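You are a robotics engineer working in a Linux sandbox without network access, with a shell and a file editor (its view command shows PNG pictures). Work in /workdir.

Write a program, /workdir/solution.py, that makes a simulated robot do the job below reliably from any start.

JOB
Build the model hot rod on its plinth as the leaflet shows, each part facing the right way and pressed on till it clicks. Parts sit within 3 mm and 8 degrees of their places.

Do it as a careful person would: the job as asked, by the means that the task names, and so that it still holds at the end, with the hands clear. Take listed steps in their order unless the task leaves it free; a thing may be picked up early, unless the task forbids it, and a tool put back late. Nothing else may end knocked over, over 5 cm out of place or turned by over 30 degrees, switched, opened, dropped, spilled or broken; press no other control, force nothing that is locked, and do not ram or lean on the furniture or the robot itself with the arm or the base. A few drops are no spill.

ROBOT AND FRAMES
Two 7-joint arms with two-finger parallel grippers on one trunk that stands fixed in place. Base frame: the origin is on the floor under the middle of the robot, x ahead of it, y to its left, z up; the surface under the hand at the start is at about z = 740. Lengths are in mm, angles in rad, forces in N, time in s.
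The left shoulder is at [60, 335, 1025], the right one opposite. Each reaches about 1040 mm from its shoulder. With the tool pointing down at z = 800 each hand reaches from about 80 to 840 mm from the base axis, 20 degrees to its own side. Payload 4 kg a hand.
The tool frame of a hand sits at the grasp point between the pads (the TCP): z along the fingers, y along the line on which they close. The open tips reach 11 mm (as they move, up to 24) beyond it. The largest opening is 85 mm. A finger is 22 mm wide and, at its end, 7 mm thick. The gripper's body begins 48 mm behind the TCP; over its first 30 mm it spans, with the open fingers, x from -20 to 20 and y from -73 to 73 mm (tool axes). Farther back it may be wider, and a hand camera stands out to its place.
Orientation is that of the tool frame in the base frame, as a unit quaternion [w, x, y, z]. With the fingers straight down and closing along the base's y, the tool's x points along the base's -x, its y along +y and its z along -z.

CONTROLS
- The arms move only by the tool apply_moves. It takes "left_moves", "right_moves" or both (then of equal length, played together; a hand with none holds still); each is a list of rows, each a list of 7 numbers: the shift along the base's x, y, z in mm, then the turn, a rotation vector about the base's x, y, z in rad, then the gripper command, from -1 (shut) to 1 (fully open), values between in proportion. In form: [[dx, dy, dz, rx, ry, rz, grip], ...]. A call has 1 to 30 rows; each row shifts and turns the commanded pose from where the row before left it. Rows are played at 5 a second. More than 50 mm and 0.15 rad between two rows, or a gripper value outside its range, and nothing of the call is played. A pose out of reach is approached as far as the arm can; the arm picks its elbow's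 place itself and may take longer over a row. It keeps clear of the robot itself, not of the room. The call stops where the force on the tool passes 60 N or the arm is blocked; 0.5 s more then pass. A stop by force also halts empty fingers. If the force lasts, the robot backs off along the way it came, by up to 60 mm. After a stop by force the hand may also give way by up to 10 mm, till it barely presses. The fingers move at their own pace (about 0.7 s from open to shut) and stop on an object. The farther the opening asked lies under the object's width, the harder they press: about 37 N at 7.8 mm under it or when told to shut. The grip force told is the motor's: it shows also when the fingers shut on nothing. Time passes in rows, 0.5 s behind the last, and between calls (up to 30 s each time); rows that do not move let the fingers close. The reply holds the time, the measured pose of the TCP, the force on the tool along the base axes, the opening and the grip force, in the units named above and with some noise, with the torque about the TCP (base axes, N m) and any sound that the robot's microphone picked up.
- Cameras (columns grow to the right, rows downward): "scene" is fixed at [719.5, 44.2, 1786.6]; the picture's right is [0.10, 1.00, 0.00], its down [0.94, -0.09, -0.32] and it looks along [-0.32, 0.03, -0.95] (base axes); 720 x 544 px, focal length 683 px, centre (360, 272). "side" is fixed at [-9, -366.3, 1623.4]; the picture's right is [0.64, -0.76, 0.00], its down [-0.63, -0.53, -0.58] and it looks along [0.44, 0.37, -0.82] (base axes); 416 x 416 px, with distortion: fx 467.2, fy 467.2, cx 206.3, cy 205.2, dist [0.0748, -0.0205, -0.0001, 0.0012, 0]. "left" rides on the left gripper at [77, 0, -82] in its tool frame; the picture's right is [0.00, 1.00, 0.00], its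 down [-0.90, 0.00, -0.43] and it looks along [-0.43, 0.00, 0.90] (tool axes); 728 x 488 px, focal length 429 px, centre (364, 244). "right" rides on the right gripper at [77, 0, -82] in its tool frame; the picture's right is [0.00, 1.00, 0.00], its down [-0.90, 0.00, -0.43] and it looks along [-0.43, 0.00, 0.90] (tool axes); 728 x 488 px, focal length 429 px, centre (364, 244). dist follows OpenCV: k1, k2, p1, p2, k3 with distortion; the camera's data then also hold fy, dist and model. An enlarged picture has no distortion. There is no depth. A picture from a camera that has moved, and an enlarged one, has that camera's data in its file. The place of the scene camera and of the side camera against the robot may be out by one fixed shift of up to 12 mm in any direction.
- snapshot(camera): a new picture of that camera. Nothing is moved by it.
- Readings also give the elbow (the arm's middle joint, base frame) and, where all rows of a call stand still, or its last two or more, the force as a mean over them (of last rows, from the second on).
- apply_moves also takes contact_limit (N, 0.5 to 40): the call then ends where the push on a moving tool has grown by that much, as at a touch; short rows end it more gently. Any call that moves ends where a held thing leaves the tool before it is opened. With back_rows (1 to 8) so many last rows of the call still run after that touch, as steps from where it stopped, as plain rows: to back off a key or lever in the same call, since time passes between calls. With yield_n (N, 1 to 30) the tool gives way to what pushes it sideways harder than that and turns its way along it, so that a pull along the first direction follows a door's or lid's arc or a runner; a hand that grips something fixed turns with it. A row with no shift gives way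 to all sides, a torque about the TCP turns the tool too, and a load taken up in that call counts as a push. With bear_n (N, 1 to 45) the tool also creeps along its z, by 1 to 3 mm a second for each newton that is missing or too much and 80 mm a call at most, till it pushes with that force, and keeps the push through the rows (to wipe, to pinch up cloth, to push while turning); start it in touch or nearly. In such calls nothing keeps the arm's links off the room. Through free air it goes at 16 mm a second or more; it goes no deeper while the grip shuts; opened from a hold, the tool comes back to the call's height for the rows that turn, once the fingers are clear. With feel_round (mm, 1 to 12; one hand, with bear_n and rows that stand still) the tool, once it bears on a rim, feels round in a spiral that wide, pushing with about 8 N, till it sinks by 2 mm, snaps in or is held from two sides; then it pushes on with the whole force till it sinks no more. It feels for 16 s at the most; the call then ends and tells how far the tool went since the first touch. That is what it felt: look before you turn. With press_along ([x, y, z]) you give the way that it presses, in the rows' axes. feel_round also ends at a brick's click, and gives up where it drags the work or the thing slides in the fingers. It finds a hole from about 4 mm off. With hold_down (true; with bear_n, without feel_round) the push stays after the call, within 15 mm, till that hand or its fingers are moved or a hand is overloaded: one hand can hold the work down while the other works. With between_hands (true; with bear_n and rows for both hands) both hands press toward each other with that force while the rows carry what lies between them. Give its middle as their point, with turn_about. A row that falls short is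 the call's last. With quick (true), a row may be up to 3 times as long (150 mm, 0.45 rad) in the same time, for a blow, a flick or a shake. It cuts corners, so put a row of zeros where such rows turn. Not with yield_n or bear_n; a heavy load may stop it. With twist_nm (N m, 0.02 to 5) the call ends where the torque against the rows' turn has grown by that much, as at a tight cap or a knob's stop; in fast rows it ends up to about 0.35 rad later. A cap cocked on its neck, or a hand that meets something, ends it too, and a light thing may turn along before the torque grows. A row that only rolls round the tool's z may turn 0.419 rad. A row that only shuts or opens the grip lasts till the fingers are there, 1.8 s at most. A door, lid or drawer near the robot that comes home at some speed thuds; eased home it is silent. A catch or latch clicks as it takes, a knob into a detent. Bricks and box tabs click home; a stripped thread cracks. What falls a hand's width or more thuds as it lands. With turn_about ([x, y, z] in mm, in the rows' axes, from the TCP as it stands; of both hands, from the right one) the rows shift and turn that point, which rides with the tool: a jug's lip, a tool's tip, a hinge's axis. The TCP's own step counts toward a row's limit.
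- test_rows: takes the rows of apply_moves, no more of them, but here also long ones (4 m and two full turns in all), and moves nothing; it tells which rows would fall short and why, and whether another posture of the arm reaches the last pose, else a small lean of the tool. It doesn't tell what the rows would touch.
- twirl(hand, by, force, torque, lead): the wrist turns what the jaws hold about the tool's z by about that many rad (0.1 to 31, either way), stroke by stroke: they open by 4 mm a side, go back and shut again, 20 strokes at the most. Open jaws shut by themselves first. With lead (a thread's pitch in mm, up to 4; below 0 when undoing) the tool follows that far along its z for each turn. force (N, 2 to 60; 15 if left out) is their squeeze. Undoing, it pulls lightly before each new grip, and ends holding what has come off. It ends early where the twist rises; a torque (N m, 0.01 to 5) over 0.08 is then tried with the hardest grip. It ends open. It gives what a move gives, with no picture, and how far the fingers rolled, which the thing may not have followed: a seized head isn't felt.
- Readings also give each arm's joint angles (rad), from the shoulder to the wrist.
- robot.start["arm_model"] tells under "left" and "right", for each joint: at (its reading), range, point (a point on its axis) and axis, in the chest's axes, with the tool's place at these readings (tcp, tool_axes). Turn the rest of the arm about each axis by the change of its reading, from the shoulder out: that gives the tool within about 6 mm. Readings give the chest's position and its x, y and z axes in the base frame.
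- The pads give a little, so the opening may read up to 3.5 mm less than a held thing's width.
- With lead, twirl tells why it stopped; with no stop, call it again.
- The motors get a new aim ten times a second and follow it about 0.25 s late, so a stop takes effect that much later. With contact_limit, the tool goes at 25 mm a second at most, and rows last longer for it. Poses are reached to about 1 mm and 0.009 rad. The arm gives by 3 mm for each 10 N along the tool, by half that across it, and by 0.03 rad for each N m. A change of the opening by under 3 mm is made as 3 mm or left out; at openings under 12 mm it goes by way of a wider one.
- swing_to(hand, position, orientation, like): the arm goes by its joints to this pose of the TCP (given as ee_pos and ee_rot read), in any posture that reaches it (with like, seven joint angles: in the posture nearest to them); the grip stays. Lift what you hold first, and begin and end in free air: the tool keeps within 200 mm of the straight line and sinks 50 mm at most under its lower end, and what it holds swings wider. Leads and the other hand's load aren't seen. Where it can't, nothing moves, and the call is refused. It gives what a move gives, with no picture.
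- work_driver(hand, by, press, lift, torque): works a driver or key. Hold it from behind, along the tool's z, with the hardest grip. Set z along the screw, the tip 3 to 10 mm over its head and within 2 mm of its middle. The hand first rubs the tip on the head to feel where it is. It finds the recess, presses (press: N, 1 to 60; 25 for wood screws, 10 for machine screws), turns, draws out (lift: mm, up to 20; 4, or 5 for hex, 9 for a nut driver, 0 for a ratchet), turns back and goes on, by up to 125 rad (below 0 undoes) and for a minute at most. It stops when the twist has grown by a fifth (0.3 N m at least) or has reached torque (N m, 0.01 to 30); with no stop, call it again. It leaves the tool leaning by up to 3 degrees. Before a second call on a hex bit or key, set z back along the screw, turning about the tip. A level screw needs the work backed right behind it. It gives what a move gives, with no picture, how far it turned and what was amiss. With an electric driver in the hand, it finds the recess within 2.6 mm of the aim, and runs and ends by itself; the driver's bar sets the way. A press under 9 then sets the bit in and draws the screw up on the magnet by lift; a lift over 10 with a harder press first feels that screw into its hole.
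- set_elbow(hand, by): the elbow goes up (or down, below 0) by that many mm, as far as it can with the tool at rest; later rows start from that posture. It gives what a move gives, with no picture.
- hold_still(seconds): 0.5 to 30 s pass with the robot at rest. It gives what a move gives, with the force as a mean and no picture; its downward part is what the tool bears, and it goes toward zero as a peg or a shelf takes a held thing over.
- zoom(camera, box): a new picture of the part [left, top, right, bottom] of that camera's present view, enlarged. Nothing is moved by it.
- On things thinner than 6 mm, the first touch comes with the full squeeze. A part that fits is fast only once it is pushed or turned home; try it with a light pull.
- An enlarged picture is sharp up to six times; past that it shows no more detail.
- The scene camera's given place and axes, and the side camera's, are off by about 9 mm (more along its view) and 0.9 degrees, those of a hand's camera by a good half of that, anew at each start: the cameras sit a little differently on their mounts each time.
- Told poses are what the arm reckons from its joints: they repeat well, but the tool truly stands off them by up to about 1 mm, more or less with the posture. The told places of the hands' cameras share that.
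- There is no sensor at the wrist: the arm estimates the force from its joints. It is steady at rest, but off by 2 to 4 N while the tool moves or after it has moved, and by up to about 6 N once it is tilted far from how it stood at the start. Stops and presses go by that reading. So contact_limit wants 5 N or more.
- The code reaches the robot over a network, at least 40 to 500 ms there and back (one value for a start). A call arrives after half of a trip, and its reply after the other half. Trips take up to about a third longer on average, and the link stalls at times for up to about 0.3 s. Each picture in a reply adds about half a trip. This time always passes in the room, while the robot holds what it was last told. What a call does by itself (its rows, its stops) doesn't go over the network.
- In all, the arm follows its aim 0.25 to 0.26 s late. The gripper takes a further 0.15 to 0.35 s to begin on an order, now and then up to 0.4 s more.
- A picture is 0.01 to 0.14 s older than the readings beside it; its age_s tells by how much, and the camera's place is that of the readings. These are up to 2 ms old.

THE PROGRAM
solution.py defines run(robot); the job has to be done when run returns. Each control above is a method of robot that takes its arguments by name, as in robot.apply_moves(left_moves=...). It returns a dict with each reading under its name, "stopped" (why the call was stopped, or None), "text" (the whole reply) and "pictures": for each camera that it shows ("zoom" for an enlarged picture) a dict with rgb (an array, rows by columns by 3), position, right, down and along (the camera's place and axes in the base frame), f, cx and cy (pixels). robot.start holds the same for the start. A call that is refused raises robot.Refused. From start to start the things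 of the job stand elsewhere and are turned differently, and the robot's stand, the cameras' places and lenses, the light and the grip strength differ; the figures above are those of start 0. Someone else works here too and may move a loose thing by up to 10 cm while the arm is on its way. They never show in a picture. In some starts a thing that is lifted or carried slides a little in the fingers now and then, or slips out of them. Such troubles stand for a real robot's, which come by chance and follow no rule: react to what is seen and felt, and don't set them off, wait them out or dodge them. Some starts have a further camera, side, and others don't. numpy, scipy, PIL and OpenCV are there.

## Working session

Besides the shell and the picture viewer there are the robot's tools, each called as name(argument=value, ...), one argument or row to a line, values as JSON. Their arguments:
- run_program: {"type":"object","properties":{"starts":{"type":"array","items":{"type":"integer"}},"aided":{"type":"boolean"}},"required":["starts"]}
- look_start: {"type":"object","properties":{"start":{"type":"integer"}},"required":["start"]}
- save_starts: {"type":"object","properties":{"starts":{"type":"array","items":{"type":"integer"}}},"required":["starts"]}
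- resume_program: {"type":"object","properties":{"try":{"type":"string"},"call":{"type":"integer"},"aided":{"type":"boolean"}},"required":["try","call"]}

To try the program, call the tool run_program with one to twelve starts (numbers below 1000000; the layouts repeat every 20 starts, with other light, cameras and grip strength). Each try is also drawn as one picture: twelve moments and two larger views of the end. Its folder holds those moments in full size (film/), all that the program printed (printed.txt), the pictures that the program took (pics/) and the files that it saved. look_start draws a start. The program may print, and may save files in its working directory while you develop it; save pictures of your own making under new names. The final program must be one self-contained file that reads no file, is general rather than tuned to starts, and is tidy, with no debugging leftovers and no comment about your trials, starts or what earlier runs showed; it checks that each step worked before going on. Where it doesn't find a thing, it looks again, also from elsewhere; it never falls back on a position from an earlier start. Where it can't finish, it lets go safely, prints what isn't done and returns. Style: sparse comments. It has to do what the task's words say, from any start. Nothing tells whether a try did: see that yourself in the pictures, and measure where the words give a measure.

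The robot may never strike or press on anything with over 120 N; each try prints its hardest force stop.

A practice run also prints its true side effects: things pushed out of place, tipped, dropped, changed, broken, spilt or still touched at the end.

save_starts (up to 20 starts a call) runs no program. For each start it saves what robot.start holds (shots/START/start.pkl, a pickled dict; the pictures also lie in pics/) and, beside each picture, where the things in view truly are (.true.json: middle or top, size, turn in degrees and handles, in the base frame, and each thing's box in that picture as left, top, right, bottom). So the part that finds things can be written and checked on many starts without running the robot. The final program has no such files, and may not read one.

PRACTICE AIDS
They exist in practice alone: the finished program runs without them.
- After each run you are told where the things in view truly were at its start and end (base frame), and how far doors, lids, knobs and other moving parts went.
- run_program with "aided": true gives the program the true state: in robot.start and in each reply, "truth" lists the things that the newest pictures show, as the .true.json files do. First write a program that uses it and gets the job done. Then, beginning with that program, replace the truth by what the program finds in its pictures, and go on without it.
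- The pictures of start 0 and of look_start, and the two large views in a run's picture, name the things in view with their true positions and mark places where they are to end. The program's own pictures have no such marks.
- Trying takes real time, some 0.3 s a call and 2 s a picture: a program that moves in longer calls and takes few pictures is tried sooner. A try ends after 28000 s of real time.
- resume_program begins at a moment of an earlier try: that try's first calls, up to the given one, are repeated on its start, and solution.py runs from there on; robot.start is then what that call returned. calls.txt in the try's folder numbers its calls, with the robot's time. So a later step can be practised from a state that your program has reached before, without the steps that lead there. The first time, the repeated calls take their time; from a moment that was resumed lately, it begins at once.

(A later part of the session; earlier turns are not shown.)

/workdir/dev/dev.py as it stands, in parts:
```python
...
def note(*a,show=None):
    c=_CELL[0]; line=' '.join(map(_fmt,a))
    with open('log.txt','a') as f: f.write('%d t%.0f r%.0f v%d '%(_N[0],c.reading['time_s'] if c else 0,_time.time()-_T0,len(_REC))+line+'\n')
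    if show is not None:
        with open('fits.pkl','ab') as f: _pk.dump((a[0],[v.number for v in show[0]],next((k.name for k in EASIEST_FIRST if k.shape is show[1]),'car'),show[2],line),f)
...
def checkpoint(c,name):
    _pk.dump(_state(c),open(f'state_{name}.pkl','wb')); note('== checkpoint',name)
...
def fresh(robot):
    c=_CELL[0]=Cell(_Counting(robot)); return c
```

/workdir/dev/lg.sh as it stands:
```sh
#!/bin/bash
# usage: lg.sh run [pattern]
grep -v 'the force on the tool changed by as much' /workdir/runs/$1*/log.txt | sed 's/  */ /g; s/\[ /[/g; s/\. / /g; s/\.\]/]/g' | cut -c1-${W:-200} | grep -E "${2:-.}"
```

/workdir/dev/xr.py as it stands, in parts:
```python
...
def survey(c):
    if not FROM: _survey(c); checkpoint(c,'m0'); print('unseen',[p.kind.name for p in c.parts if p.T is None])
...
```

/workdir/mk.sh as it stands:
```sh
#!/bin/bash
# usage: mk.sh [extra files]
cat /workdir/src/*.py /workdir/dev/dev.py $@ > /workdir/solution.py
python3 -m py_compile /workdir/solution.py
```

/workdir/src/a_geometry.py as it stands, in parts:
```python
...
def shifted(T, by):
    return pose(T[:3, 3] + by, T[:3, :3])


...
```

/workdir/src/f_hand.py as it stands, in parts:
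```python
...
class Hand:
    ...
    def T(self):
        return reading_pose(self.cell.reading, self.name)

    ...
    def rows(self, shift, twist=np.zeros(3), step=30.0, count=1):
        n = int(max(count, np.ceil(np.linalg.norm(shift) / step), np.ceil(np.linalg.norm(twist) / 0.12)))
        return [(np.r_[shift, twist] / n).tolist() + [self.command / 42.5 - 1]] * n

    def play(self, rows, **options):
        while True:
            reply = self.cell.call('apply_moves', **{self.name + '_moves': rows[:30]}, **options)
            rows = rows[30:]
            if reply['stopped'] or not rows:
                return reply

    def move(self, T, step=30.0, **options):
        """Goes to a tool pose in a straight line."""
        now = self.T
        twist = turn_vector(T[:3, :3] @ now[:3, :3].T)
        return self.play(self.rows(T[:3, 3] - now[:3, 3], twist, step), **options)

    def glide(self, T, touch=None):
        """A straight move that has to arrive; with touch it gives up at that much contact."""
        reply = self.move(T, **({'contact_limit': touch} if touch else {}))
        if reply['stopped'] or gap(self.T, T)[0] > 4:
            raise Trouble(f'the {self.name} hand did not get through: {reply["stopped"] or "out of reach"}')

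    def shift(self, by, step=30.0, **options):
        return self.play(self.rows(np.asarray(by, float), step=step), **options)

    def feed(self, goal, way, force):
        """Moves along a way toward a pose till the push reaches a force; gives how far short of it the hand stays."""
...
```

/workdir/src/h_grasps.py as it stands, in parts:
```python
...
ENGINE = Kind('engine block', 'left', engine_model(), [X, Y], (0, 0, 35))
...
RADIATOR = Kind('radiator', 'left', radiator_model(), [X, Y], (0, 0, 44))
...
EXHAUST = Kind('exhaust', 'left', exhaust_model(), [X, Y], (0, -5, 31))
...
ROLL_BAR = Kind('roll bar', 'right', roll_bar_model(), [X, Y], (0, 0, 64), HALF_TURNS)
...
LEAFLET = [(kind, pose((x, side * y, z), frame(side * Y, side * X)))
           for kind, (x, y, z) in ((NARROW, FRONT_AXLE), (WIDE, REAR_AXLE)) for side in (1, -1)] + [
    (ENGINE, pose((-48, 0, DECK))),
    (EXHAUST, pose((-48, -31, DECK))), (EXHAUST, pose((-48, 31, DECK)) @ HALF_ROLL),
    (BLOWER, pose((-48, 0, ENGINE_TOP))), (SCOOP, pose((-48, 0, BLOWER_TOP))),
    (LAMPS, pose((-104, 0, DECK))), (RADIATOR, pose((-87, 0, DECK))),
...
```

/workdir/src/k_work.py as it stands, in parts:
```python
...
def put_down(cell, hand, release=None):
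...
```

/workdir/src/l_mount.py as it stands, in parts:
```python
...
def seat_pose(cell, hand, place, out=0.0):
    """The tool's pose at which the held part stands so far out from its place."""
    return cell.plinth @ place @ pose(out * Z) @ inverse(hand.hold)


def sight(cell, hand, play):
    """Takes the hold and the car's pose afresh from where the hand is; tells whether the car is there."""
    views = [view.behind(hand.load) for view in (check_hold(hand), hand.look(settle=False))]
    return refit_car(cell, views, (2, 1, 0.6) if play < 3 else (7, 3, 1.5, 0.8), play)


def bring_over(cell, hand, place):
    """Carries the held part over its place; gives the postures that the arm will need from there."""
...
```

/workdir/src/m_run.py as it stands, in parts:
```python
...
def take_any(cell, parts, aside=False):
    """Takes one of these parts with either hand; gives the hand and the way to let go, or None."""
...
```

```bash
cd /workdir; cat src/b_parts.py; sed -n '1,/^class Kind/p' src/h_grasps.py
```

```text
def wheel_model(radius, width):
    """The hole is at z = 0, the whitewall at z = width."""
    tyre = lathe((0, 0, 0), Z, [(0, radius - 2.6), (2.6, radius), (width - 2.6, radius), (width, radius - 2.6)], 32)
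    inner = [('yellow', circle((0, 0, 0), Z, 0.59 * radius, 24)), ('any', circle((0, 0, 0), Z, 2.6, 12))]
    outer = [(paint, circle((0, 0, width), Z, share * radius, 24)) for paint, share in (('white', 0.78), ('hub', 0.59))]
    return [('black', tyre)], inner + outer


def engine_model():
    length, waist, knee, top = 20.0, 12.0, 15.0, 30.1
    vee = mirrored([(x, y, z) for x in (-length, length) for y, z in ((waist, knee), (20.3, 23.4), (12.0, top))])
    bell = mirrored([(x, y, z) for x, y, span in ((length, 11.4, (1.4, 22.6)), (30.7, 6.1, (2.5, 12.3))) for z in span])
    cover = box(17.5, 3.3, 1.1) @ turn(-0.73 * X).T + [0, 16.8, 27.6]
    pulley = lathe((0, 0, 12.3), X, [(x, 6.8) for x in (-24.4, -21.1)])
    return [('orange', box(length, waist, (0, knee))), ('orange', vee), ('steel', bell), ('black', pulley),
            ('steel', cover), ('steel', cover * [1, -1, 1]), ('steel', peg(0, 0, top, 6.9, 4.0))], [socket(10.3, 5.3)]


def blower_model():
    length, width, top, shaft, belt = 14.7, 9.9, 14.7, 8.0, -20.9
    ribs = [(None, panel((x - 0.6, x + 0.6), (y, y), (2.2, 14.4))) for x in np.arange(-3, 4) * 4.0 for y in (width, -width)]
    return [('steel', box(length, width, (0, top))), ('steel', peg(0, 0, top, 6.0, 3.0)),
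            ('steel', rod((-length, 0, shaft), (belt, 0, shaft), 2.9)),
            ('black', rod((-24.2, 0, shaft), (belt, 0, shaft), 6.4))], [socket(7.3, 4.4)] + ribs


def scoop_model():
    foot, front, rear, wide, slim = 7.5, -16.1, 12.0, 13.0, 7.3
    hood = mirrored([(front, wide, foot), (front, wide, 17.8), (-2.8, 11.9, 17.3), (rear, slim, 10.7), (rear, slim, foot)])
    holes = [('red', circle((front, y * 7.9, 13.0), X, 3.6, 12)) for y in (-1, 0, 1)]
    return [('blue', box(9.8, 7.7, (0, foot))), ('blue', hood)], [socket(6.3, 3.3)] + holes


def radiator_model():
    depth, width, top = 6.0, 17.0, 41.9
    shell = mirrored([(x, y, z) for x in (-depth, depth) for y, z in ((width, 0), (width, 34.1), (14.1, 38.9), (5.1, top))])
    grille = 'grille', panel((-depth, -depth), 13.1, (7.1, 34.0))
    return [('brass', shell), ('steel', rod((0, 0, top), (0, 0, 44.6), 2.4))], [socket(2.8, 8.4), grille]


def lamps_model():
    spread, bar = 22.0, np.array([0.2, 0, 9.8])
    lamp = lathe((0, spread, 15.6), X, [(-5.2, 7.0), (-2.2, 6.6), (2.2, 5.4), (5.5, 2.0)])
    return [('steel', box(5.7, 10.7, (0, 11.5))), ('steel', rod(bar - spread * Y, bar + spread * Y, 1.5, 10)),
            ('any', lamp), ('any', lamp * [1, -1, 1])], [socket(2.9, 6.3)]


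def exhaust_model():
    """The pipes bend toward -y."""
    top, root, bore = 9.5, 1.0, 3.1
    path = np.array([(0, root, top), (0, root, 18.9), (0, -6.9, 29.1)])
    places = (np.arange(4)[:, None] - 3 / 2) * 8.4 * X
    pipes = [('white', piece + at) for piece in tube(path, bore, 10) for at in places]
    mouths = [('black', circle(path[2] + at, path[2] - path[1], 2.3, 10)) for at in places]
    return [('white', box(16.9, 5.9, (0, top)))] + pipes, [socket(9.3, 2.8)] + mouths


def body_model():
    front, dash, back, rear, inner, outer, floor, dash_top = -37.6, -26.0, 35.0, 38.0, 25.6, 28.6, 8.5, 30.4
    wall, seat = box((dash, back), (inner, outer), (floor, 28.2)), peg(14, 25 / 2, floor, 5, 4)
    pieces = [('red', piece) for piece in (
        box((front, rear), outer, (0, floor)), box((front, dash), outer, (floor, dash_top)),
        box((back, rear), outer, (floor, 32.2)), wall, wall * [1, -1, 1])]
    pieces += [('steel', piece) for piece in (
        seat, seat * [1, -1, 1], peg(-17, -25 / 2, floor, 3, 3), peg(-32, 0, dash_top, 2, 12))]
    return pieces, [socket(14.3, 8.3), ('black', panel((dash, back), inner, (floor, floor)))]


def seat_model():
    width, front, back, rear, cushion, edge = 10.8, -12.5, 9.6, 17.2, 10.0, 2.2
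    ball = np.vstack([circle(edge * np.sin(a) * X, X, edge * np.cos(a), 12) for a in np.radians([-90, -60, -30, 0, 30, 60, 90])])
    rest = (box((back + edge, rear - edge), width - edge, (7, 43.5 - edge))[:, None] + ball).reshape(-1, 3)
    seams = [(None, panel((front + 1, back - 1), (y, y + 4), (cushion, cushion))) for y in (-6, 2)]
    return [('cream', piece) for piece in (
        box((front, 11.7), width, (0, cushion)), box((11, rear), width, (0, 6.8)), rest,
        box((back - 0.9, back), 9.8, (cushion, 40.8)))], [socket(5.3, 4.3)] + seams


def column_model():
    top, hub = 10.4, np.array([4.7, 0, 36.7])
    ring = circle(hub, turn(0.44 * Y) @ Z, 10.0, 16)
    rim = tube(np.vstack([ring[-1:], ring, ring[:2]]), 1.4, 12)[1:-1]
    return [('black', box(7.2, 6.8, (0, top))), ('steel', rod((0, 0, top), hub, 1.7, 10))] + [
        ('black', piece) for piece in rim], [socket(3.3, 3.3)]


def windscreen_model():
    """What shows of the chrome frame is the glint along its middle."""
    foot, width, height, corner = 7.4, 24.3, 31.2, 1.5
    side = np.array([(0, width, foot), (0, width, height - corner), (0, width - corner, height)])
    path = np.vstack([side, side[::-1] * [1, -1, 1]])
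    faint = [('glass', piece) for piece in [box(1 / 2, width - 1, (foot, height - 1)), *tube(path, 3 / 2)]]
    return [('steel', piece) for piece in [box(5.4, 25.7, (0, foot)), *tube(path, 0.4)]] + faint, [socket(2.5, 12.3)]


def roll_bar_model():
    foot, width, height, bend, rung = 8.5, 20.1, 62.0, 8.6, 35.9
    side = np.array([(0, width, foot)] + [(0, width - bend * (1 - np.cos(a)), height - bend * (1 - np.sin(a)))
                                          for a in np.radians([0, 30, 60, 90])])
    hoop = tube(np.vstack([side, side[::-1] * [1, -1, 1]]), 2.5)
    return [('yellow', piece) for piece in (
        box(5.9, 23.9, (0, foot)), rod((0, -width, rung), (0, width, rung), 2.2, 12), *hoop)], [socket(2.8, 10.3)]


def tank_model():
    axis, radius = 19.5, 12.0
    drum = mirrored(lathe((0, 0, axis), Y, [(18.1, radius), (20.2, 7.9), (21.2, 3.0)], 24))
    bands = [(None, circle((0, side * y, axis), Y, radius + 1 / 20, 24)) for side in (1, -1) for y in (8.9, 11.1)]
    return [('black', box(9.7, 12.8, (0, 9.9))), ('green', drum),
            ('steel', rod((0, 0, axis + radius), (0, 0, 34.6), 3.0))], [socket(4.3, 6.3)] + bands


# ---------------------------------------------------------------- ways to hold a part

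HALF_ROLL = pose(R=turn(np.pi * Z))
STEEPEST, REGRASP, SPARE, ROOMY = 1.26, 4.0, 9, 12.0


def pinches(shape, axis):
    """Sound pinches along an axis, each as (tool pose on the part, width, middle of contact, its spread)."""
    u = across(axis)
    steps = np.arange(-np.ceil(shape.radius), shape.radius) + 0.5
    cells = (steps[:, None, None] * u + steps[:, None] * np.cross(axis, u)).reshape(-1, 3)
    cells += shape.centre - axis * (shape.centre @ axis)
    low, high = shape.spans(cells, axis)
    cells, low, high = (values[low < high] for values in (cells, low, high))
    found, pitch = [], np.sqrt(len(cells)) / 18 + 0.5
    for angle in np.arange(48) * np.pi / 24:
        R = frame(turn(angle * axis) @ u, axis)
        x, _, z = (cells @ R).T
        sides = np.arange(-12, 13) * 1.3 * pitch + (x.min() + x.max()) / 2
        sides, tips = (v.reshape(-1, 1) for v in np.meshgrid(sides, np.arange(z.min() + 5, z.max() + 8, pitch)))

        def faces(margin):
            under = (abs(x - sides) < 11 + margin) & (z < tips + margin)
            return np.where(under, low, 99).min(1), np.where(under, high, -99).max(1)

        (bottom, top), (outer_bottom, outer_top) = faces(-1.5), faces(1.5)
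        contact = (abs(x - sides) < 11) & (z < tips) & (low < bottom[:, None] + 0.6) & (high > top[:, None] - 0.6)
        sound = (outer_top - top < 0.25) & (bottom - outer_bottom < 0.25) & (contact.sum(1) > 5)
        sound &= ~((abs(x - sides) < 20) & (z < tips - 40)).any(1) & (top - bottom < 76)
        for k in np.flatnonzero(sound):
            width, level, touched = top[k] - bottom[k], (top[k] + bottom[k]) / 2, cells[contact[k]]
            found.append((pose(R @ (sides[k, 0], level, tips[k, 0] - tip_reach(width)), R), width,
                          touched.mean(0) + level * axis, np.sqrt(touched.var(0).sum())))
    return found


def tilt_of(tools):
    return np.arccos(np.clip(-tools[..., 2, 2], -1, 1))


@lru_cache(None)
def swept_hand(width):
    """The space that the gripper needs to close on a thing of this width, and points on its surface."""
    opening = min(width + SPARE, 85)
    pad = box(11, (width / 2, opening / 2 + 7.5), (tip_reach(opening) - 37.5, tip_reach(width)))
    solid = Solid([pad, pad * [1, -1, 1]] + gripper(opening).pieces[2:])
    fine, coarse = solid.surface(3.0)[0], solid.surface(9.0)[0]
    return solid, np.vstack([fine[fine[:, 2] > -40], coarse[coarse[:, 2] <= -40], *solid.pieces[:2]])


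def tightest(tool, width, things):
    """The least room between the gripper and the things, with a point and its distance that prove it."""
    solid, points = swept_hand(round(width))
    points = apply(tool, points)
    found = (ROOMY, np.zeros(3), ROOMY)
    for shape, T in things:
        local = apply(inverse(T), points)
        near = np.flatnonzero(((local > shape.low - ROOMY) & (local < shape.high + ROOMY)).all(1))
        if not len(near):
            continue
        apart = shape.distance(local[near])
        if shape in (MAT, RACK):
            apart = np.where(apart > 0, 3 * apart + 1.3, apart)
        if apart.min() < found[0]:
            found = (apart.min(), points[near[apart.argmin()]], max(apart.min(), 0))
        if shape not in (MAT, RACK) and apart.min() < found[0] + 4:
            theirs = apply(T, shape.edge_points)
            apart = solid.distance(apply(inverse(tool), theirs))
            if apart.min() < found[0]:
                found = (apart.min(), theirs[apart.argmin()], 0)
    return found


def floor_cost(tools, width, floor):
    """What speaks against each of these tool poses over a floor of this height."""
    solid = swept_hand(round(width))[0]
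    tilt, room = tilt_of(tools), (tools[:, 2, :3] @ solid.outermost.T).min(1) + tools[:, 2, 3] - floor
    return np.where((tilt < STEEPEST) & (room > 0.1), tilt ** 2 + 2 / np.maximum(room, 1), np.inf)


def room_cost(room):
    return np.where(room > 1.2, 5 / np.maximum(room, 1), np.inf)


class Grasps:
    """All pinches on a kind of part, what speaks against each, and how they turn it over on the table."""

    def __init__(self, kind):
        found = [pinch for axis in kind.pinch_axes for pinch in pinches(kind.shape, axis)]
        found += [(G @ HALF_ROLL, *rest) for G, *rest in found]
        self.tools, self.widths, middles, spreads = (np.array(v) for v in zip(*found))
        self.by_width = [(w, np.flatnonzero(self.widths.round() == w)) for w in np.unique(self.widths.round())]
        self.family = np.unique(self.tools[:, :3, :3].round(3) + 0.0, axis=0, return_inverse=True)[1].ravel()
        on_pad = np.einsum('nji,nj->ni', self.tools[:, :3, :3], middles - self.tools[:, :3, 3])
        depths = np.minimum(tip_reach(self.widths) - on_pad[:, 2], 12 - abs(on_pad[:, 0])).clip(1, 12)
        self.costs = (5 / (np.minimum(spreads, 7) + 0.5) + 9 / depths
                      + 0.03 * np.linalg.norm(middles - kind.shape.centre, axis=1))
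        axes = self.tools[:, :3, 1]
        lever = np.linalg.norm(np.cross(middles * [1, 1, 0], axes), axis=1)
        self.push_costs = np.where(abs(axes[:, 2]) < 0.3, 0.4 * lever / (spreads + 1), np.inf)
        faces = [face for face in kind.faces if face[1] > 0.11] + [(X, 0)] * kind.round
        self.rests = [resting(kind.shape, frame(up, across(up)).T) for up, _ in faces]
        self.releases = [(k, T, 0.3 / (topple + 0.1)) for k, (T, (_, topple)) in enumerate(zip(self.rests, faces))]
        for k, (up, topple) in enumerate(faces):
            self.releases += [(k, resting(kind.shape, self.rests[k][:3, :3] @ turn(lean * axis)), 0.3 / topple + 2)
                              for axis in kind.pinch_axes if abs(axis @ up) < 0.25 and topple > 0.25
                              for lean in min(0.26, 0.55 * topple) * np.array([1, -1])]
        self.taking = np.array([self.floor_costs(T, 0) for T in self.rests]) + self.costs
        self.leaving = np.array([self.floor_costs(T, 0) + cost + REGRASP for _, T, cost in self.releases])

    def floor_costs(self, T, floor):
        costs = np.empty(len(self.tools))
        for width, k in self.by_width:
            costs[k] = floor_cost(T @ self.tools[k], width, floor)
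        return costs

    def mount_costs(self, T):
        tilt = tilt_of(T @ self.tools)
        return np.where(tilt < 0.9, 25 * tilt ** 2 + self.push_costs, np.inf)


class Rooms:
    """Upper bounds on the room that each grasp has at one pose of the part, made exact on demand."""

    def __init__(self, grasps, T, things, wanted):
        self.grasps, self.tools, self.things = grasps, T @ grasps.tools, things
        self.bounds = np.where(wanted, ROOMY, 0)
        self.exact = ~wanted

    def settle(self, k):
        """Works out grasp k, and what follows for the others; tells whether that was known already."""
        if self.exact[k]:
            return True
        room, point, apart = tightest(self.tools[k], self.grasps.widths[k], self.things)
        for width, j in self.grasps.by_width:
            j = j[(self.bounds[j] > max(apart, 1.2)) & ~self.exact[j]]
            if len(j):
                local = np.einsum('nji,nj->ni', self.tools[j, :3, :3], point - self.tools[j, :3, 3])
                self.bounds[j] = np.minimum(self.bounds[j], swept_hand(round(width))[0].distance(local).clip(0) + apart)
        self.bounds[k], self.exact[k] = room, True
        return False


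class Kind:
```

```bash
cd /workdir; cat > dev/x4.py <<'EOF'

def run(robot):
    c=fresh(robot); survey(c)
    s=int(_os.getcwd().split('start')[-1])
    kind={4:RADIATOR,1:EXHAUST,3:ROLL_BAR,2:ENGINE}[s]
    place=next(p for k,p in LEAFLET if k is kind)
    for _ in range(4):
        hand,release=take_any(c,[p for p in c.parts if p.kind is kind and p.T is not None])
        if release is None: break
        put_down(c,hand,release)
    bring_over(c,hand,place)
    hand.glide(seat_pose(c,hand,place,14),touch=10)
    checkpoint(c,'over')
    R=(c.plinth@place)[:3,:3]; way=-R[:,2]
    note('tool axes in place frame',hand.T[:3,0]@R,hand.T[:3,2]@R)
    def approach(d):
        sight(c,hand,2)
        seat=shifted(seat_pose(c,hand,place),R@np.r_[d,0]); errs=[]
        for out in (12,10,9,8,7.5,7):
            hand.move(shifted(seat,-out*way)); errs.append(((hand.T[:3,3]-seat[:3,3])@R)[:2])
        note('errs',*errs)
        return seat
    def back():
        hand.shift(-9*way,step=3.)
    for d in [(0,0),(.8,0),(-.8,0),(1.6,0),(-1.6,0),(0,.8),(0,-.8),(0,1.6),(0,-1.6),(2.4,0),(-2.4,0)]:
        seat=approach(d); f0=hand.force; e=((hand.T[:3,3]-seat[:3,3])@R)[:2]+d
        short=hand.feed(seat,way,9)
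        note('RES plain',d,e,'short',short,'F',(hand.force-f0)@R)
        back()
    for r,d in [(1.8,d) for d in [(0,0),(1.6,0),(-1.6,0),(0,1.6),(0,-1.6),(2.4,0),(-2.4,0),(1.6,1.6),(-1.6,-1.6),(-1.6,1.6),(1.6,-1.6)]]:
        seat=approach(d); f0=hand.force; e=((hand.T[:3,3]-seat[:3,3])@R)[:2]+d
        t=np.linspace(0,1,31); a=t*2*np.pi*3; rad=r*np.minimum(1,np.minimum(t*12,(1-t)*12))
        path=np.c_[rad*np.cos(a),rad*np.sin(a),np.interp(t,[0,.1,1],[7,5.6,2.2])]@R.T
        hand.play([hand.rows(p)[0] for p in np.diff(path,axis=0)])
        mid=(hand.T[:3,3]-seat[:3,3])@R; fm=(hand.force-f0)@R
        short=hand.feed(seat,way,9)
        note('RES wiggle',d,e,'mid',mid,fm,'short',short,'F',(hand.force-f0)@R)
        back()
    sight(c,hand,2)
EOF
./mk.sh dev/x4.py
```

```text
(no output)
```

run_program(
  starts=[1,2,3,4],
)

```text
start 1: the program ran to its end; ended at 752 s after 467 calls; force stops 0; side effects: rod pipes near is still touched; picture: runs/024_start1/film.png
truly, at the start (base frame, mm): chassis plinth middle [399.0, 83.0, 767.0], turned -157.0 degrees; narrow wheel middle [239.0, 382.0, 768.0], turned -91.0 degrees; narrow wheel middle [237.0, 292.0, 768.0], turned -91.0 degrees; wide wheel middle [256.0, -124.0, 773.0], turned -93.0 degrees; wide wheel middle [251.0, -214.0, 773.0], turned -93.0 degrees; engine block middle [329.0, 305.0, 766.0], turned 63.0 degrees; ribbed blower middle [381.0, 392.0, 758.0], turned -70.0 degrees; air scoop middle [355.0, 446.0, 757.0], turned -90.0 degrees; radiator middle [429.0, 235.0, 753.0], turned -90.0 degrees; headlamp bar middle [479.0, 306.0, 754.0], turned -85.0 degrees; exhaust stack middle [302.0, 421.0, 747.0], turned 99.0 degrees; exhaust stack middle [493.0, 415.0, 765.0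], turned -90.0 degrees; car body middle [326.0, -117.0, 766.0], turned -89.0 degrees; bucket seat middle [501.0, -382.0, 755.0], turned 99.0 degrees; bucket seat middle [308.0, -348.0, 751.0], turned 54.0 degrees; steering column middle [438.0, -302.0, 758.0], turned -52.0 degrees
truly, at the end (base frame, mm): chassis plinth middle [394.0, 90.0, 767.0], turned -154.0 degrees; narrow wheel middle [239.0, 382.0, 768.0], turned -91.0 degrees; narrow wheel middle [237.0, 292.0, 768.0], turned -91.0 degrees; wide wheel middle [256.0, -124.0, 773.0], turned -93.0 degrees; wide wheel middle [251.0, -214.0, 773.0], turned -93.0 degrees; engine block middle [329.0, 305.0, 766.0], turned 63.0 degrees; ribbed blower middle [381.0, 392.0, 758.0], turned -70.0 degrees; air scoop middle [355.0, 446.0, 757.0], turned -90.0 degrees; radiator middle [429.0, 235.0, 753.0], turned -90.0 degrees; headlamp bar middle [479.0, 306.0, 754.0], turned -85.0 degrees; exhaust stack middle [422.0, 140.0, 813.0], turned 25.0 degrees; exhaust stack middle [493.0, 415.0, 765.0], turned -90.0 degrees; car body middle [326.0, -117.0, 766.0], turned -89.0 degrees; bucket seat middle [501.0, -382.0, 755.0], turned 99.0 degrees; bucket seat middle [308.0, -348.0, 751.0], turned 54.0 degrees; steering column middle [438.0, -302.0, 758.0], turned -52.0 degrees

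start 2: the program ran to its end; ended at 798 s after 490 calls; force stops 0; side effects: rod engine is still touched; picture: runs/024_start2/film.png
truly, at the start (base frame, mm): chassis plinth middle [482.0, 151.0, 767.0], turned -5.0 degrees; narrow wheel middle [348.0, 463.0, 768.0], turned -88.0 degrees; narrow wheel middle [351.0, 373.0, 768.0], turned -88.0 degrees; wide wheel middle [339.0, -29.0, 773.0], turned -86.0 degrees; wide wheel middle [344.0, -119.0, 773.0], turned -86.0 degrees; engine block middle [544.0, 386.0, 766.0], turned -138.0 degrees; ribbed blower middle [629.0, 399.0, 758.0], turned -58.0 degrees; air scoop middle [555.0, 577.0, 757.0], turned 77.0 degrees; radiator middle [412.0, 444.0, 751.0], turned -180.0 degrees; headlamp bar middle [432.0, 327.0, 752.0], turned -90.0 degrees; exhaust stack middle [403.0, 503.0, 747.0], turned -94.0 degrees; exhaust stack middle [509.0, 524.0, 755.0], turned -81.0 degrees; car body middle [477.0, -68.0, 766.0], turned 85.0 degrees; bucket seat middle [521.0, -274.0, 755.0], turned 102.0 degrees; bucket seat middle [535.0, -164.0, 759.0], turned -81.0 degrees; steering column middle [452.0, -204.0, 758.0], turned -70.0 degrees
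truly, at the end (base frame, mm): chassis plinth middle [473.0, 158.0, 767.0], turned -8.0 degrees; narrow wheel middle [348.0, 463.0, 768.0], turned -88.0 degrees; narrow wheel middle [351.0, 373.0, 768.0], turned -88.0 degrees; wide wheel middle [339.0, -29.0, 773.0], turned -86.0 degrees; wide wheel middle [344.0, -119.0, 773.0], turned -86.0 degrees; engine block middle [430.0, 160.0, 811.0], turned -7.0 degrees; ribbed blower middle [629.0, 399.0, 757.0], turned -58.0 degrees; air scoop middle [555.0, 577.0, 757.0], turned 77.0 degrees; radiator middle [412.0, 444.0, 751.0], turned -180.0 degrees; headlamp bar middle [432.0, 327.0, 752.0], turned -90.0 degrees; exhaust stack middle [403.0, 503.0, 747.0], turned -94.0 degrees; exhaust stack middle [509.0, 524.0, 755.0], turned -81.0 degrees; car body middle [477.0, -68.0, 766.0], turned 85.0 degrees; bucket seat middle [521.0, -274.0, 755.0], turned 102.0 degrees; bucket seat middle [535.0, -164.0, 759.0], turned -81.0 degrees; steering column middle [452.0, -204.0, 758.0], turned -70.0 degrees

start 3: the program ran to its end; ended at 601 s after 453 calls; force stops 0; side effects: rod roll bar is still touched; picture: runs/024_start3/film.png
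truly, at the start (base frame, mm): chassis plinth middle [599.0, -43.0, 767.0], turned -88.0 degrees; narrow wheel middle [446.0, 280.0, 768.0], turned -88.0 degrees; narrow wheel middle [449.0, 190.0, 768.0], turned -88.0 degrees; wide wheel middle [460.0, -202.0, 773.0], turned -95.0 degrees; wide wheel middle [451.0, -292.0, 773.0], turned -95.0 degrees; engine block middle [598.0, 165.0, 766.0], turned -172.0 degrees; ribbed blower middle [514.0, 282.0, 754.0], turned -89.0 degrees; air scoop middle [524.0, 351.0, 757.0], turned 162.0 degrees; radiator middle [660.0, 250.0, 754.0], turned 59.0 degrees; headlamp bar middle [736.0, 160.0, 750.0], turned -15.0 degrees; exhaust stack middle [610.0, 319.0, 755.0], turned -144.0 degrees; exhaust stack middle [693.0, 315.0, 765.0], turned -90.0 degrees; car body middle [580.0, -255.0, 766.0], turned -90.0 degrees; bucket seat middle [630.0, -434.0, 759.0], turned -77.0 degrees; bucket seat middle [526.0, -370.0, 756.0], turned 64.0 degrees; steering column middle [519.0, -434.0, 755.0], turned -165.0 degrees
truly, at the end (base frame, mm): chassis plinth middle [595.0, -47.0, 767.0], turned -89.0 degrees; narrow wheel middle [446.0, 280.0, 768.0], turned -88.0 degrees; narrow wheel middle [449.0, 190.0, 768.0], turned -88.0 degrees; wide wheel middle [460.0, -202.0, 773.0], turned -95.0 degrees; wide wheel middle [451.0, -292.0, 773.0], turned -95.0 degrees; engine block middle [598.0, 165.0, 766.0], turned -172.0 degrees; ribbed blower middle [514.0, 282.0, 754.0], turned -89.0 degrees; air scoop middle [524.0, 351.0, 757.0], turned 162.0 degrees; radiator middle [660.0, 250.0, 754.0], turned 59.0 degrees; headlamp bar middle [736.0, 160.0, 750.0], turned -15.0 degrees; exhaust stack middle [610.0, 319.0, 755.0], turned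 -144.0 degrees; exhaust stack middle [693.0, 315.0, 765.0], turned -90.0 degrees; car body middle [580.0, -255.0, 766.0], turned -90.0 degrees; bucket seat middle [630.0, -434.0, 759.0], turned -77.0 degrees; bucket seat middle [526.0, -370.0, 756.0], turned 64.0 degrees; steering column middle [519.0, -434.0, 755.0], turned -165.0 degrees

start 4: the program ran to its end; ended at 720 s after 491 calls; force stops 0; side effects: rod radiator is still touched; picture: runs/024_start4/film.png
truly, at the start (base frame, mm): chassis plinth middle [403.0, 23.0, 767.0], turned 92.0 degrees; narrow wheel middle [247.0, 286.0, 768.0], turned -90.0 degrees; narrow wheel middle [248.0, 196.0, 768.0], turned -90.0 degrees; wide wheel middle [263.0, -156.0, 773.0], turned -91.0 degrees; wide wheel middle [261.0, -246.0, 773.0], turned -91.0 degrees; engine block middle [328.0, 335.0, 766.0], turned 51.0 degrees; ribbed blower middle [449.0, 222.0, 758.0], turned -87.0 degrees; air scoop middle [474.0, 421.0, 757.0], turned -34.0 degrees; radiator middle [520.0, 191.0, 754.0], turned -47.0 degrees; headlamp bar middle [521.0, 290.0, 754.0], turned 141.0 degrees; exhaust stack middle [447.0, 352.0, 755.0], turned 163.0 degrees; exhaust stack middle [493.0, 365.0, 765.0], turned -90.0 degrees; car body middle [356.0, -239.0, 766.0], turned -4.0 degrees; bucket seat middle [439.0, -366.0, 759.0], turned -130.0 degrees; bucket seat middle [434.0, -326.0, 759.0], turned 12.0 degrees; steering column middle [519.0, -333.0, 755.0], turned 3.0 degrees
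truly, at the end (base frame, mm): chassis plinth middle [404.0, 24.0, 767.0], turned 93.0 degrees; narrow wheel middle [247.0, 286.0, 768.0], turned -90.0 degrees; narrow wheel middle [248.0, 196.0, 768.0], turned -90.0 degrees; wide wheel middle [263.0, -156.0, 773.0], turned -91.0 degrees; wide wheel middle [261.0, -246.0, 773.0], turned -91.0 degrees; engine block middle [328.0, 335.0, 766.0], turned 51.0 degrees; ribbed blower middle [449.0, 222.0, 758.0], turned -87.0 degrees; air scoop middle [474.0, 421.0, 757.0], turned -34.0 degrees; radiator middle [410.0, -62.0, 818.0], turned 92.0 degrees; headlamp bar middle [521.0, 290.0, 754.0], turned 141.0 degrees; exhaust stack middle [447.0, 352.0, 755.0], turned 163.0 degrees; exhaust stack middle [493.0, 365.0, 765.0], turned -90.0 degrees; car body middle [356.0, -239.0, 766.0], turned -4.0 degrees; bucket seat middle [439.0, -366.0, 759.0], turned -130.0 degrees; bucket seat middle [434.0, -326.0, 759.0], turned 12.0 degrees; steering column middle [519.0, -333.0, 755.0], turned 3.0 degrees
```

```bash
cd /workdir; for s in 1 2 3 4; do echo == $s; W=140 dev/lg.sh 024_start$s 'RES|tool axes' | cut -d' ' -f5- | sed 's/RES //'; done;  W=160 dev/lg.sh 024_start1 'errs' | cut -d' ' -f5- | head -8; W=160 dev/lg.sh 024_start4 'errs' | cut -d' ' -f5- | head -5
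```

```text
== 1
tool axes in place frame [-0 1 0] [-0 0 -1]
plain (0 0) [0.29 0.48] short 3.61 F [0.7 -3.9 12.1]
plain (0.80 0) [0.82 -0.1 ] short 3.80 F [2.3 0.6 9.5]
plain (-0.80 0) [-1.02 -0.08] short 3.77 F [2 -1.5 13.1]
plain (1.60 0) [1.84 0.25] short 3.72 F [-1.2 0.1 11.6]
plain (-1.60 0) [-1.34 0.31] short 3.99 F [3.3 -0.4 11.7]
plain (0 0.80) [0.45 0.75] short 4.39 F [1.5 -0.9 10.6]
plain (0 -0.80) [0.27 -1.72] short 0.38 F [0.3 0.3 3.3]
plain (0 1.60) [0.52 0.8 ] short 4.49 F [4.5 -2.1 13.4]
plain (0 -1.60) [-0.14 -1.77] short 0.80 F [-1.6 4.2 0.6]
plain (2.40 0) [2.06 -0.89] short 4.87 F [1.8 -3.9 9.3]
plain (-2.40 0) [-1.83 -0.18] short 5.51 F [1.2 -2.3 12.7]
wiggle (0 0) [-0.44 0.86] mid [0.41 0.06 2.6 ] [-0.16 -1.13 -0.5 ] short 0.60 F [-0.6 -1.9 3.2]
wiggle (1.60 0) [2.21 -1 ] mid [-0.7 -1 3.1] [-2.21 0.94 -0.6 ] short 0.83 F [0.85 -0.04 -0.4 ]
wiggle (-1.60 0) [-1.97 0.31] mid [0.76 0.15 2.69] [0.55 1.29 -1.2 ] short 0.89 F [1 -0.21 1.4 ]
wiggle (0 1.60) [0.14 1.67] mid [0.16 -0.92 2.94] [0.5 -3.1 -0.1] short 1.14 F [1.3 -1.53 -0.8 ]
wiggle (0 -1.60) [-0.05 -1.6 ] mid [-0.2 0.17 2.32] [-0.43 1.27 0.9 ] short 0.92 F [-0.23 -0.55 2.7 ]
wiggle (2.40 0) [2.58 -0.06] mid [-1.3 -0.73 2.86] [-4.2 -0.3 0.6] short 1.16 F [-2.1 -1.7 5.6]
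wiggle (-2.40 0) [-2.93 0.62] mid [1.7 0.3 4.9] [2.6 -2 8 ] short 0.38 F [1.7 -1.6 10.6]
wiggle (1.60 1.60) [1.39 1.44] mid [-1.18 -0.39 2.79] [-1.59 1.11 0.6 ] short -0.01 F [-2.6 -1.4 4.2]
wiggle (-1.60 -1.60) [-1.37 -1.61] mid [-0.62 0.57 2.93] [2.19 -0.72 -0.4 ] short -0.47 F [0.9 -3.8 2.3]
wiggle (-1.60 1.60) [-1.13 2.32] mid [0.3 -0.3 3.2] [-1.91 1.14 -2.4 ] short -0.38 F [-1.11 1.23 -0.5 ]
wiggle (1.60 -1.60) [1 -0.89] mid [-0.62 0.93 2.74] [-2.75 -2.63 1.7 ] short 2.44 F [-0.2 -4.7 11.5]
== 2
tool axes in place frame [1 -0 -0] [-0 0.01 -1 ]
plain (0 0) [0.03 -0.07] short 1.83 F [0 2 10.5]
plain (0.80 0) [0.76 0.63] short 1.93 F [-3 -0.6 11.4]
plain (-0.80 0) [-1.88 -1.02] short 6.54 F [-3.3 1.6 11 ]
plain (1.60 0) [2.29 -0.24] short 1.78 F [-4.7 1.2 11.7]
plain (-1.60 0) [-0.71 -0 ] short 1.98 F [2 1.6 10.8]
plain (0 0.80) [-0.62 1.05] short 1.74 F [-0.9 -0.8 11.6]
plain (0 -0.80) [-0.16 -0.82] short 1.29 F [-0.1 1.3 11 ]
plain (0 1.60) [-0.38 2.45] short 6.09 F [-2.3 1.6 11.2]
plain (0 -1.60) [0.02 -2.37] short 6.34 F [-3.3 1.6 11.5]
plain (2.40 0) [2.95 0 ] short 4.89 F [-5.3 0.6 11.5]
plain (-2.40 0) [-2.33 0 ] short 6.89 F [-3.4 -0 10.5]
wiggle (0 0) [1.52 -0.12] mid [0.3 0.1 3.6] [-1.32 0.19 -0.4 ] short 2.64 F [-2.9 1.2 10.6]
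wiggle (1.60 0) [1.75 0.3 ] mid [-0.1 0.3 3.2] [-1.32 1.4 0.19] short 2.56 F [-2.9 2.9 13 ]
wiggle (-1.60 0) [-2.36 0.25] mid [-0.97 0.42 2.11] [-1.03 2.73 2.69] short 1.81 F [-2.3 2.3 13.1]
wiggle (0 1.60) [0.42 1.62] mid [-2.3 -1 5.1] [-2.5 -2.5 6.6] short 1.10 F [-4.5 -2 10.1]
wiggle (0 -1.60) [-0.09 -0.71] mid [-1.4 1.7 4.9] [-3.2 3.6 6.3] short 0.20 F [-4.6 1.4 14.4]
wiggle (2.40 0) [2.14 0.04] mid [0.5 0.1 6.7] [-1.6 1.8 9.7] short 4.76 F [-1.6 -2.1 19.7]
wiggle (-2.40 0) [-2.82 0.47] mid [-0.2 -0.1 6.7] [-1.3 0.8 9.9] short 6.12 F [-6.5 1.6 20.8]
wiggle (1.60 1.60) [1.26 2.27] mid [0.1 -0.5 6.4] [-1.7 -0.6 9.6] short 6.36 F [-4.8 1 19.8]
wiggle (-1.60 -1.60) [-1.57 -2.29] mid [-0.2 0.1 4.3] [2.2 0.8 3.1] short 2.28 F [-0.9 3.2 12.9]
wiggle (-1.60 1.60) [-1.25 1.84] mid [0.3 0.6 3.8] [1.89 0.17 2.2 ] short 1.61 F [0.2 2.9 15.5]
wiggle (1.60 -1.60) [1.66 -1.12] mid [-1.6 -0.6 6.1] [-4 -2.4 8.5] short 1.96 F [-4.9 -4.1 17.7]
== 3
tool axes in place frame [1 -0.01 -0.01] [-0.01 0 -1 ]
plain (0 0) [-0.58 0.32] short 3.91 F [2.5 -4.6 10.5]
plain (0.80 0) [0.56 -0.19] short 4.08 F [2.1 -2.9 10.8]
plain (-0.80 0) [-1.21 0.53] short 4.83 F [0 -4.5 10.4]
plain (1.60 0) [1.75 -0.72] short 4.21 F [-1.8 -1.9 11.2]
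plain (-1.60 0) [-1.37 -0.46] short 4.86 F [2.4 -2.9 10 ]
plain (0 0.80) [-0.37 0.96] short 5.05 F [1 -3 9.1]
plain (0 -0.80) [0.09 -0.84] short 0.59 F [1.8 1.3 4.2]
plain (0 1.60) [0.08 1.44] short 5.44 F [1.7 -3.9 12 ]
plain (0 -1.60) [0.17 -1.28] short 0.41 F [0.9 -1 3.1]
plain (2.40 0) [3.1 1.1] short 5.09 F [-0.4 -3.9 10.6]
plain (-2.40 0) [-1.66 -0.3 ] short 4.28 F [4 -2.5 10.5]
wiggle (0 0) [0.34 -0.08] mid [-0.05 -0.26 2.33] [-2.35 -1.62 -2.11] short 0.53 F [-1.18 -2.36 -0.01]
wiggle (1.60 0) [1.65 -0.59] mid [-0.8 -0.6 3.9] [-0.11 -0.3 2.7 ] short 3.42 F [-0.3 -3.7 13.6]
wiggle (-1.60 0) [-1.43 -0 ] mid [0.4 -0.5 3.8] [1.9 -4.2 1.1] short 3.41 F [3.3 -6.3 10.2]
wiggle (0 1.60) [-0.13 2.1 ] mid [-0.3 -1.1 3.1] [-1.1 -4.1 4.8] short 2.99 F [0.1 -6.2 13.9]
wiggle (0 -1.60) [-0.25 -1.34] mid [-0.07 -0.43 2.85] [0.5 -0.12 0.7 ] short 0.25 F [1 -0.8 4.2]
wiggle (2.40 0) [2.46 -1.32] mid [-1.1 -1.1 4 ] [-2.4 0.1 3.9] short 3.38 F [-1.8 -1.5 14 ]
wiggle (-2.40 0) [-2.23 -0.57] mid [0.3 -0.2 4.4] [1.5 -1.1 6.6] short 3.89 F [2.7 -2.9 16.3]
wiggle (1.60 1.60) [1.33 2.36] mid [-0.3 -0.8 4.5] [-0.52 -0.39 2.5 ] short 4.38 F [0.7 -3.6 11.6]
wiggle (-1.60 -1.60) [-1.79 -1.31] mid [0.2 -0.22 2.47] [0.9 -3.8 -1.4] short 0.77 F [0.6 -4.9 2.2]
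wiggle (-1.60 1.60) [-1.38 1.98] mid [0.1 -0.51 2.83] [0.15 1.59 0.9 ] short 0.63 F [-0.3 -0.4 5.1]
wiggle (1.60 -1.60) [2.31 -2.46] mid [-0.5 -0.8 4.4] [-0.1 2.9 5.4] short -1.58 F [-2 1.1 7.3]
== 4
tool axes in place frame [-0 1 0.01] [0 0.01 -1 ]
plain (0 0) [0.25 -0.36] short 3.04 F [1.7 3.1 11 ]
plain (0.80 0) [0.25 -1.07] short -0.10 F [1.9 -1.1 4.8]
plain (-0.80 0) [-1.19 0.06] short 3.32 F [3.5 1.4 12.1]
plain (1.60 0) [1.66 -0.04] short 3.63 F [0.7 0.9 9.9]
plain (-1.60 0) [-1.47 0.18] short 4.40 F [2.2 0.9 9.8]
plain (0 0.80) [-0.45 0.28] short 3.45 F [4.5 0 9.4]
plain (0 -0.80) [0.38 -1.09] short 3.25 F [4.3 1.4 9.2]
plain (0 1.60) [1.05 2.15] short 4.50 F [2.5 1.8 10.4]
plain (0 -1.60) [0.47 -1.54] short 3.35 F [2.7 1.2 9.8]
plain (2.40 0) [1.81 0.27] short 5.08 F [1.1 2 10.4]
plain (-2.40 0) [-1.92 0.77] short 4.76 F [3.1 3.1 9.8]
wiggle (0 0) [-0.22 0.2 ] mid [0.86 -0.62 2.97] [-3.9 -2.3 1.7] short 0.77 F [-3.4 -0.9 1.1]
wiggle (1.60 0) [2.06 -0.03] mid [-0.14 0 2.67] [-2.96 -2.33 1.69] short -0.23 F [-0.9 -1.3 4.7]
wiggle (-1.60 0) [-2.51 -0.24] mid [0.2 0.2 4 ] [4.5 2.6 4.8] short 4.07 F [6.5 4.8 15.1]
wiggle (0 1.60) [-0.51 1.45] mid [0.2 -1.6 3.7] [1.38 -0.75 2.9 ] short -1.35 F [2.1 -2.5 4 ]
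wiggle (0 -1.60) [-0.18 -1.42] mid [0.82 -0.03 2.74] [1.4 0.06 0.5 ] short 0.05 F [-0.93 -1.08 1.4 ]
wiggle (2.40 0) [3 0.19] mid [0.2 0.11 1.93] [1.24 1.37 -0.2 ] short -0.27 F [-0.76 1.41 2.7 ]
wiggle (-2.40 0) [-2.13 0.11] mid [1.3 -0.1 3.3] [0.14 -2.2 -1.11] short -0.61 F [-2.4 -3 1 ]
wiggle (1.60 1.60) [2.52 0.67] mid [1 -0.3 4.6] [-0.5 -2.7 5.3] short 3.92 F [1.1 0.6 14.5]
wiggle (-1.60 -1.60) [-2.06 -2.76] mid [-0.7 -1.1 5 ] [-1.6 0.7 3.5] short 4.73 F [2.3 2.3 13.2]
wiggle (-1.60 1.60) [-1.53 1.39] mid [0.4 -0.9 4 ] [3.8 -2.1 2.9] short 3.92 F [5 0.4 14.7]
wiggle (1.60 -1.60) [1.48 -1.57] mid [-0.3 -0.4 3.8] [-2.67 1.07 1.8 ] short 3.60 F [0.8 2.1 11.9]
errs [-0.24 -0.27] [0.08 0.24] [-0.25 0.49] [1.21 0.09] [-0.98 -0.72] [0.29 0.48]
errs [0.72 0.26] [-1.15 -0.03] [0.91 0.72] [-0.39 -0.03] [-0.28 -0.29] [0.02 -0.1 ]
errs [-0.14 -0.66] [0.15 -0.24] [0.12 0.21] [-0.01 0.16] [0.29 0.35] [-0.22 -0.08]
errs [-0.2 -0.54] [0.78 0.23] [-0.49 -0.2 ] [-0.1 -0.04] [0.1 0.42] [0.24 0.25]
errs [0.15 0.04] [0.29 0.63] [-0.55 -0.32] [0.63 0.15] [-0.45 -0.58] [0.26 0.31]
errs [0.09 -0.65] [0.4 0.84] [-0.19 0.23] [-0.47 -0.42] [0.54 -0.09] [0.45 -0.05]
errs [0.62 0.13] [-0.42 -0.51] [0.46 0.52] [-0.49 -0.16] [-0.19 0.04] [0.27 -0.92]
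errs [-0.33 0 ] [-0.35 0.23] [0.03 -0.15] [0.29 0.71] [-0.43 0.04] [0.52 -0.8 ]
errs [-0.06 -0.57] [0.08 0.83] [-0.26 -0.45] [-0.06 -0.46] [-0.03 0.64] [0.25 -0.36]
errs [-0.52 -0.09] [0.19 0.3 ] [0.27 -0.19] [0.08 0.11] [0.11 1.11] [-0.55 -1.07]
errs [0.12 0.23] [0.6 -0.28] [-0.89 -0.04] [0.24 0.84] [0 -0.35] [-0.39 0.06]
errs [-0.45 -0.04] [-0.14 -0.04] [0.06 -0.04] [0.05 -0.34] [-0.04 0.17] [0.06 -0.04]
errs [0.63 0.15] [-0.27 -0.02] [-0.17 -0.01] [-0.18 -0.21] [0.82 -0.14] [0.13 0.18]
```

```bash
cd /workdir; cat > dev/bias.py <<'EOF'
import sys,re,glob,numpy as np
num=lambda s:[float(x) for x in re.findall(r'-?\d+\.?\d*(?:e-?\d+)?',s)]
for run in sys.argv[1:]:
  for f in sorted(glob.glob(f'/workdir/runs/{run}*/log.txt')):
    print(f.split('/')[-2]); d=np.zeros(3); kind='';prev='';first=False; cz=0
    for l in open(f):
        t=l.split(None,4)[4]
        if t.startswith('plan'): kind=' '.join(t.split()[1:3])
        if t.startswith('grip'): d=np.zeros(3); first=True
        if t.startswith('hold'): d+=num(re.findall(r'\[.*?\]',t)[0])
        if t.startswith('car') and num(t)[0]>.27: cz+=num(t)[3]
        if t.startswith('fed') and prev.startswith('off') and first:
            n=num(t); print('  %-16s dhold %s carz %.1f short %.1f F %.0f'%(kind,d.round(1),cz,n[0],n[-1])); first=False
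        if not t.strip().startswith('!'): prev=t
EOF
python3 dev/bias.py 023 020 | grep -v wheel; grep -n -A6 'def springs' src/*.py; sed -n '/^def calibrate/,/^def [a-z_]*(/p' src/g_layout.py
```

```text
023_start1
  engine block     dhold [ 1.1 -0.6  0.1] carz 0.2 short 1.1 F 6
  exhaust left     dhold [-0.4  0.2 -0.2] carz 0.1 short 0.6 F 4
  exhaust left     dhold [-0.1  0.8  0.4] carz 0.2 short 3.7 F 13
  blower left      dhold [ 0.3  0.4 -0.1] carz -0.0 short 3.6 F 12
  air scoop        dhold [-0.4 -0.1 -0.1] carz 0.3 short 3.6 F 12
023_start2
023_start3
  engine block     dhold [ 1.2 -0.6 -1. ] carz 0.1 short 1.6 F 11
  exhaust left     dhold [1.  0.2 0. ] carz 0.1 short 0.1 F 3
  exhaust left     dhold [-0.1 -0.6 -0.4] carz 0.3 short 4.2 F 11
023_start4
  engine block     dhold [ 0.9  0.6 -2. ] carz -0.8 short 6.9 F 10
  exhaust left     dhold [-0.   0.8  0.1] carz 0.1 short 0.3 F -1
  exhaust left     dhold [-1.   0.7 -0. ] carz 0.0 short 0.7 F 1
  blower left      dhold [-0.8 -0.7  0. ] carz 0.1 short 0.9 F 2
  air scoop        dhold [-1.   0.2 -0.7] carz 0.3 short 4.1 F 8
  headlamp bar     dhold [ 0.7  0.4 -0.6] carz -0.0 short 3.3 F 10
  headlamp bar     dhold [ 2.2 -0.2 -0.2] carz 0.1 short 0.7 F 2
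  radiator left    dhold [0.3 0.  0.2] carz 0.2 short 3.1 F 11
  radiator left    dhold [-0.7  0.1 -0.1] carz 0.4 short 3.4 F 10
  radiator left    dhold [-1.  -0.4  2.3] carz -0.8 short 4.3 F 10
  radiator left    dhold [ 0.3 -0.1  2.1] carz -0.4 short 0.6 F 0
  body right       dhold [0.8 0.  0.3] carz 0.1 short 1.0 F 2
  steering column  dhold [-0.1  0.1 -0. ] carz -0.6 short 2.2 F 10
  seat right       dhold [ 0.2 -0.1 -1.2] carz 0.0 short 4.1 F 10
  seat right       dhold [ 0.1  0.  -1.3] carz -0.2 short 3.4 F 13
020_start0
  headlamp bar     dhold [-0.5  0.2  0.8] carz 0.9 short 3.5 F 14
  radiator left    dhold [-0.1  1.1 -0.2] carz -0.2 short 1.1 F 13
  body right       dhold [ 0.1 -0.1  0.4] carz 1.0 short 1.2 F 5
  steering column  dhold [ 0.1 -0.7 -2.2] carz 1.1 short 5.4 F 10
src/g_layout.py:58:def springs(shifts, turns, R=np.eye(3)):
src/g_layout.py-59-    """The stiffness for a fit in which a pose is trusted to so many mm and rad, in the axes R."""
src/g_layout.py-60-    axes = np.kron(np.eye(2), R)
src/g_layout.py-61-    return axes @ np.diag(10 / np.r_[shifts * np.ones(3), turns * np.ones(3)] ** 2) @ axes.T
src/g_layout.py-62-
src/g_layout.py-63-
src/g_layout.py-64-ON_TABLE = springs((50, 50, 0.6), (0.002, 0.002, 1))
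def calibrate(views, T):
    """Finds how each hand's camera sits on its mount, and the plinth's pose, from views of the chassis."""
    hands = list({view.hand.name: view.hand for view in views}.values())
    for rough in (True, False, False):
        pivot, rows = apply(T, CHASSIS.centre), []
        for view in views:
            view.T = view.told @ view.hand.correction
            own = rough_fit(view, CHASSIS, T) if rough else fit([view], CHASSIS, T, (2, 0.8), springs(3, 0.008))
            seen = np.r_[apply(own, CHASSIS.centre) - pivot, turn_vector(own[:3, :3] @ T[:3, :3].T)]
            J = np.hstack([np.eye(6)] + [-carried(pivot - view.eye) @ np.kron(np.eye(2), view.T[:3, :3])
                                         * (hand is view.hand) for hand in hands])
            slip = carried(pivot - view.tool[:3, 3]) * np.repeat([0.5, 0.0012], 3)
            noise = np.linalg.inv(Matches([view], CHASSIS, own, 0.8).information() / 30 + springs(60, 0.2))
            rows.append((J, np.linalg.inv(noise + slip @ slip.T + np.diag([0, 0, 0, 1e-5, 1e-5, 0])), seen))
        prior = np.r_[0, 0, 10, 1e7, 1e7, 0, np.tile(np.repeat([0.05, 1e4], 3), len(hands))]
        away = np.r_[0, 0, TABLE - T[2, 3], np.cross(T[:3, 2], Z), -np.ravel(
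            [np.r_[hand.correction[:3, 3], turn_vector(hand.correction[:3, :3])] for hand in hands])]
        trust = np.ones(len(rows))
        for _ in range(6):
            H = np.diag(prior) + sum(t * J.T @ W @ J for t, (J, W, _) in zip(trust, rows))
            step = np.linalg.solve(H, prior * away + sum(t * J.T @ W @ seen for t, (J, W, seen) in zip(trust, rows)))
            trust = [1 / (1 + (seen - J @ step) @ W @ (seen - J @ step) / 12) for J, W, seen in rows]
        T = nudged(T, step[:6], pivot)
        for hand, own in zip(hands, step[6:].reshape(-1, 6)):
            hand.correction = hand.correction @ pose(own[:3], turn(own[3:]))
    return T, [seen - J @ step for J, W, seen in rows]Traceback (most recent call last):
  File "/workdir/dev/bias.py", line 7, in <module>
    t=l.split(None,4)[4]
      ~~~~~~~~~~~~~~~^^^
IndexError: list index out of range
```

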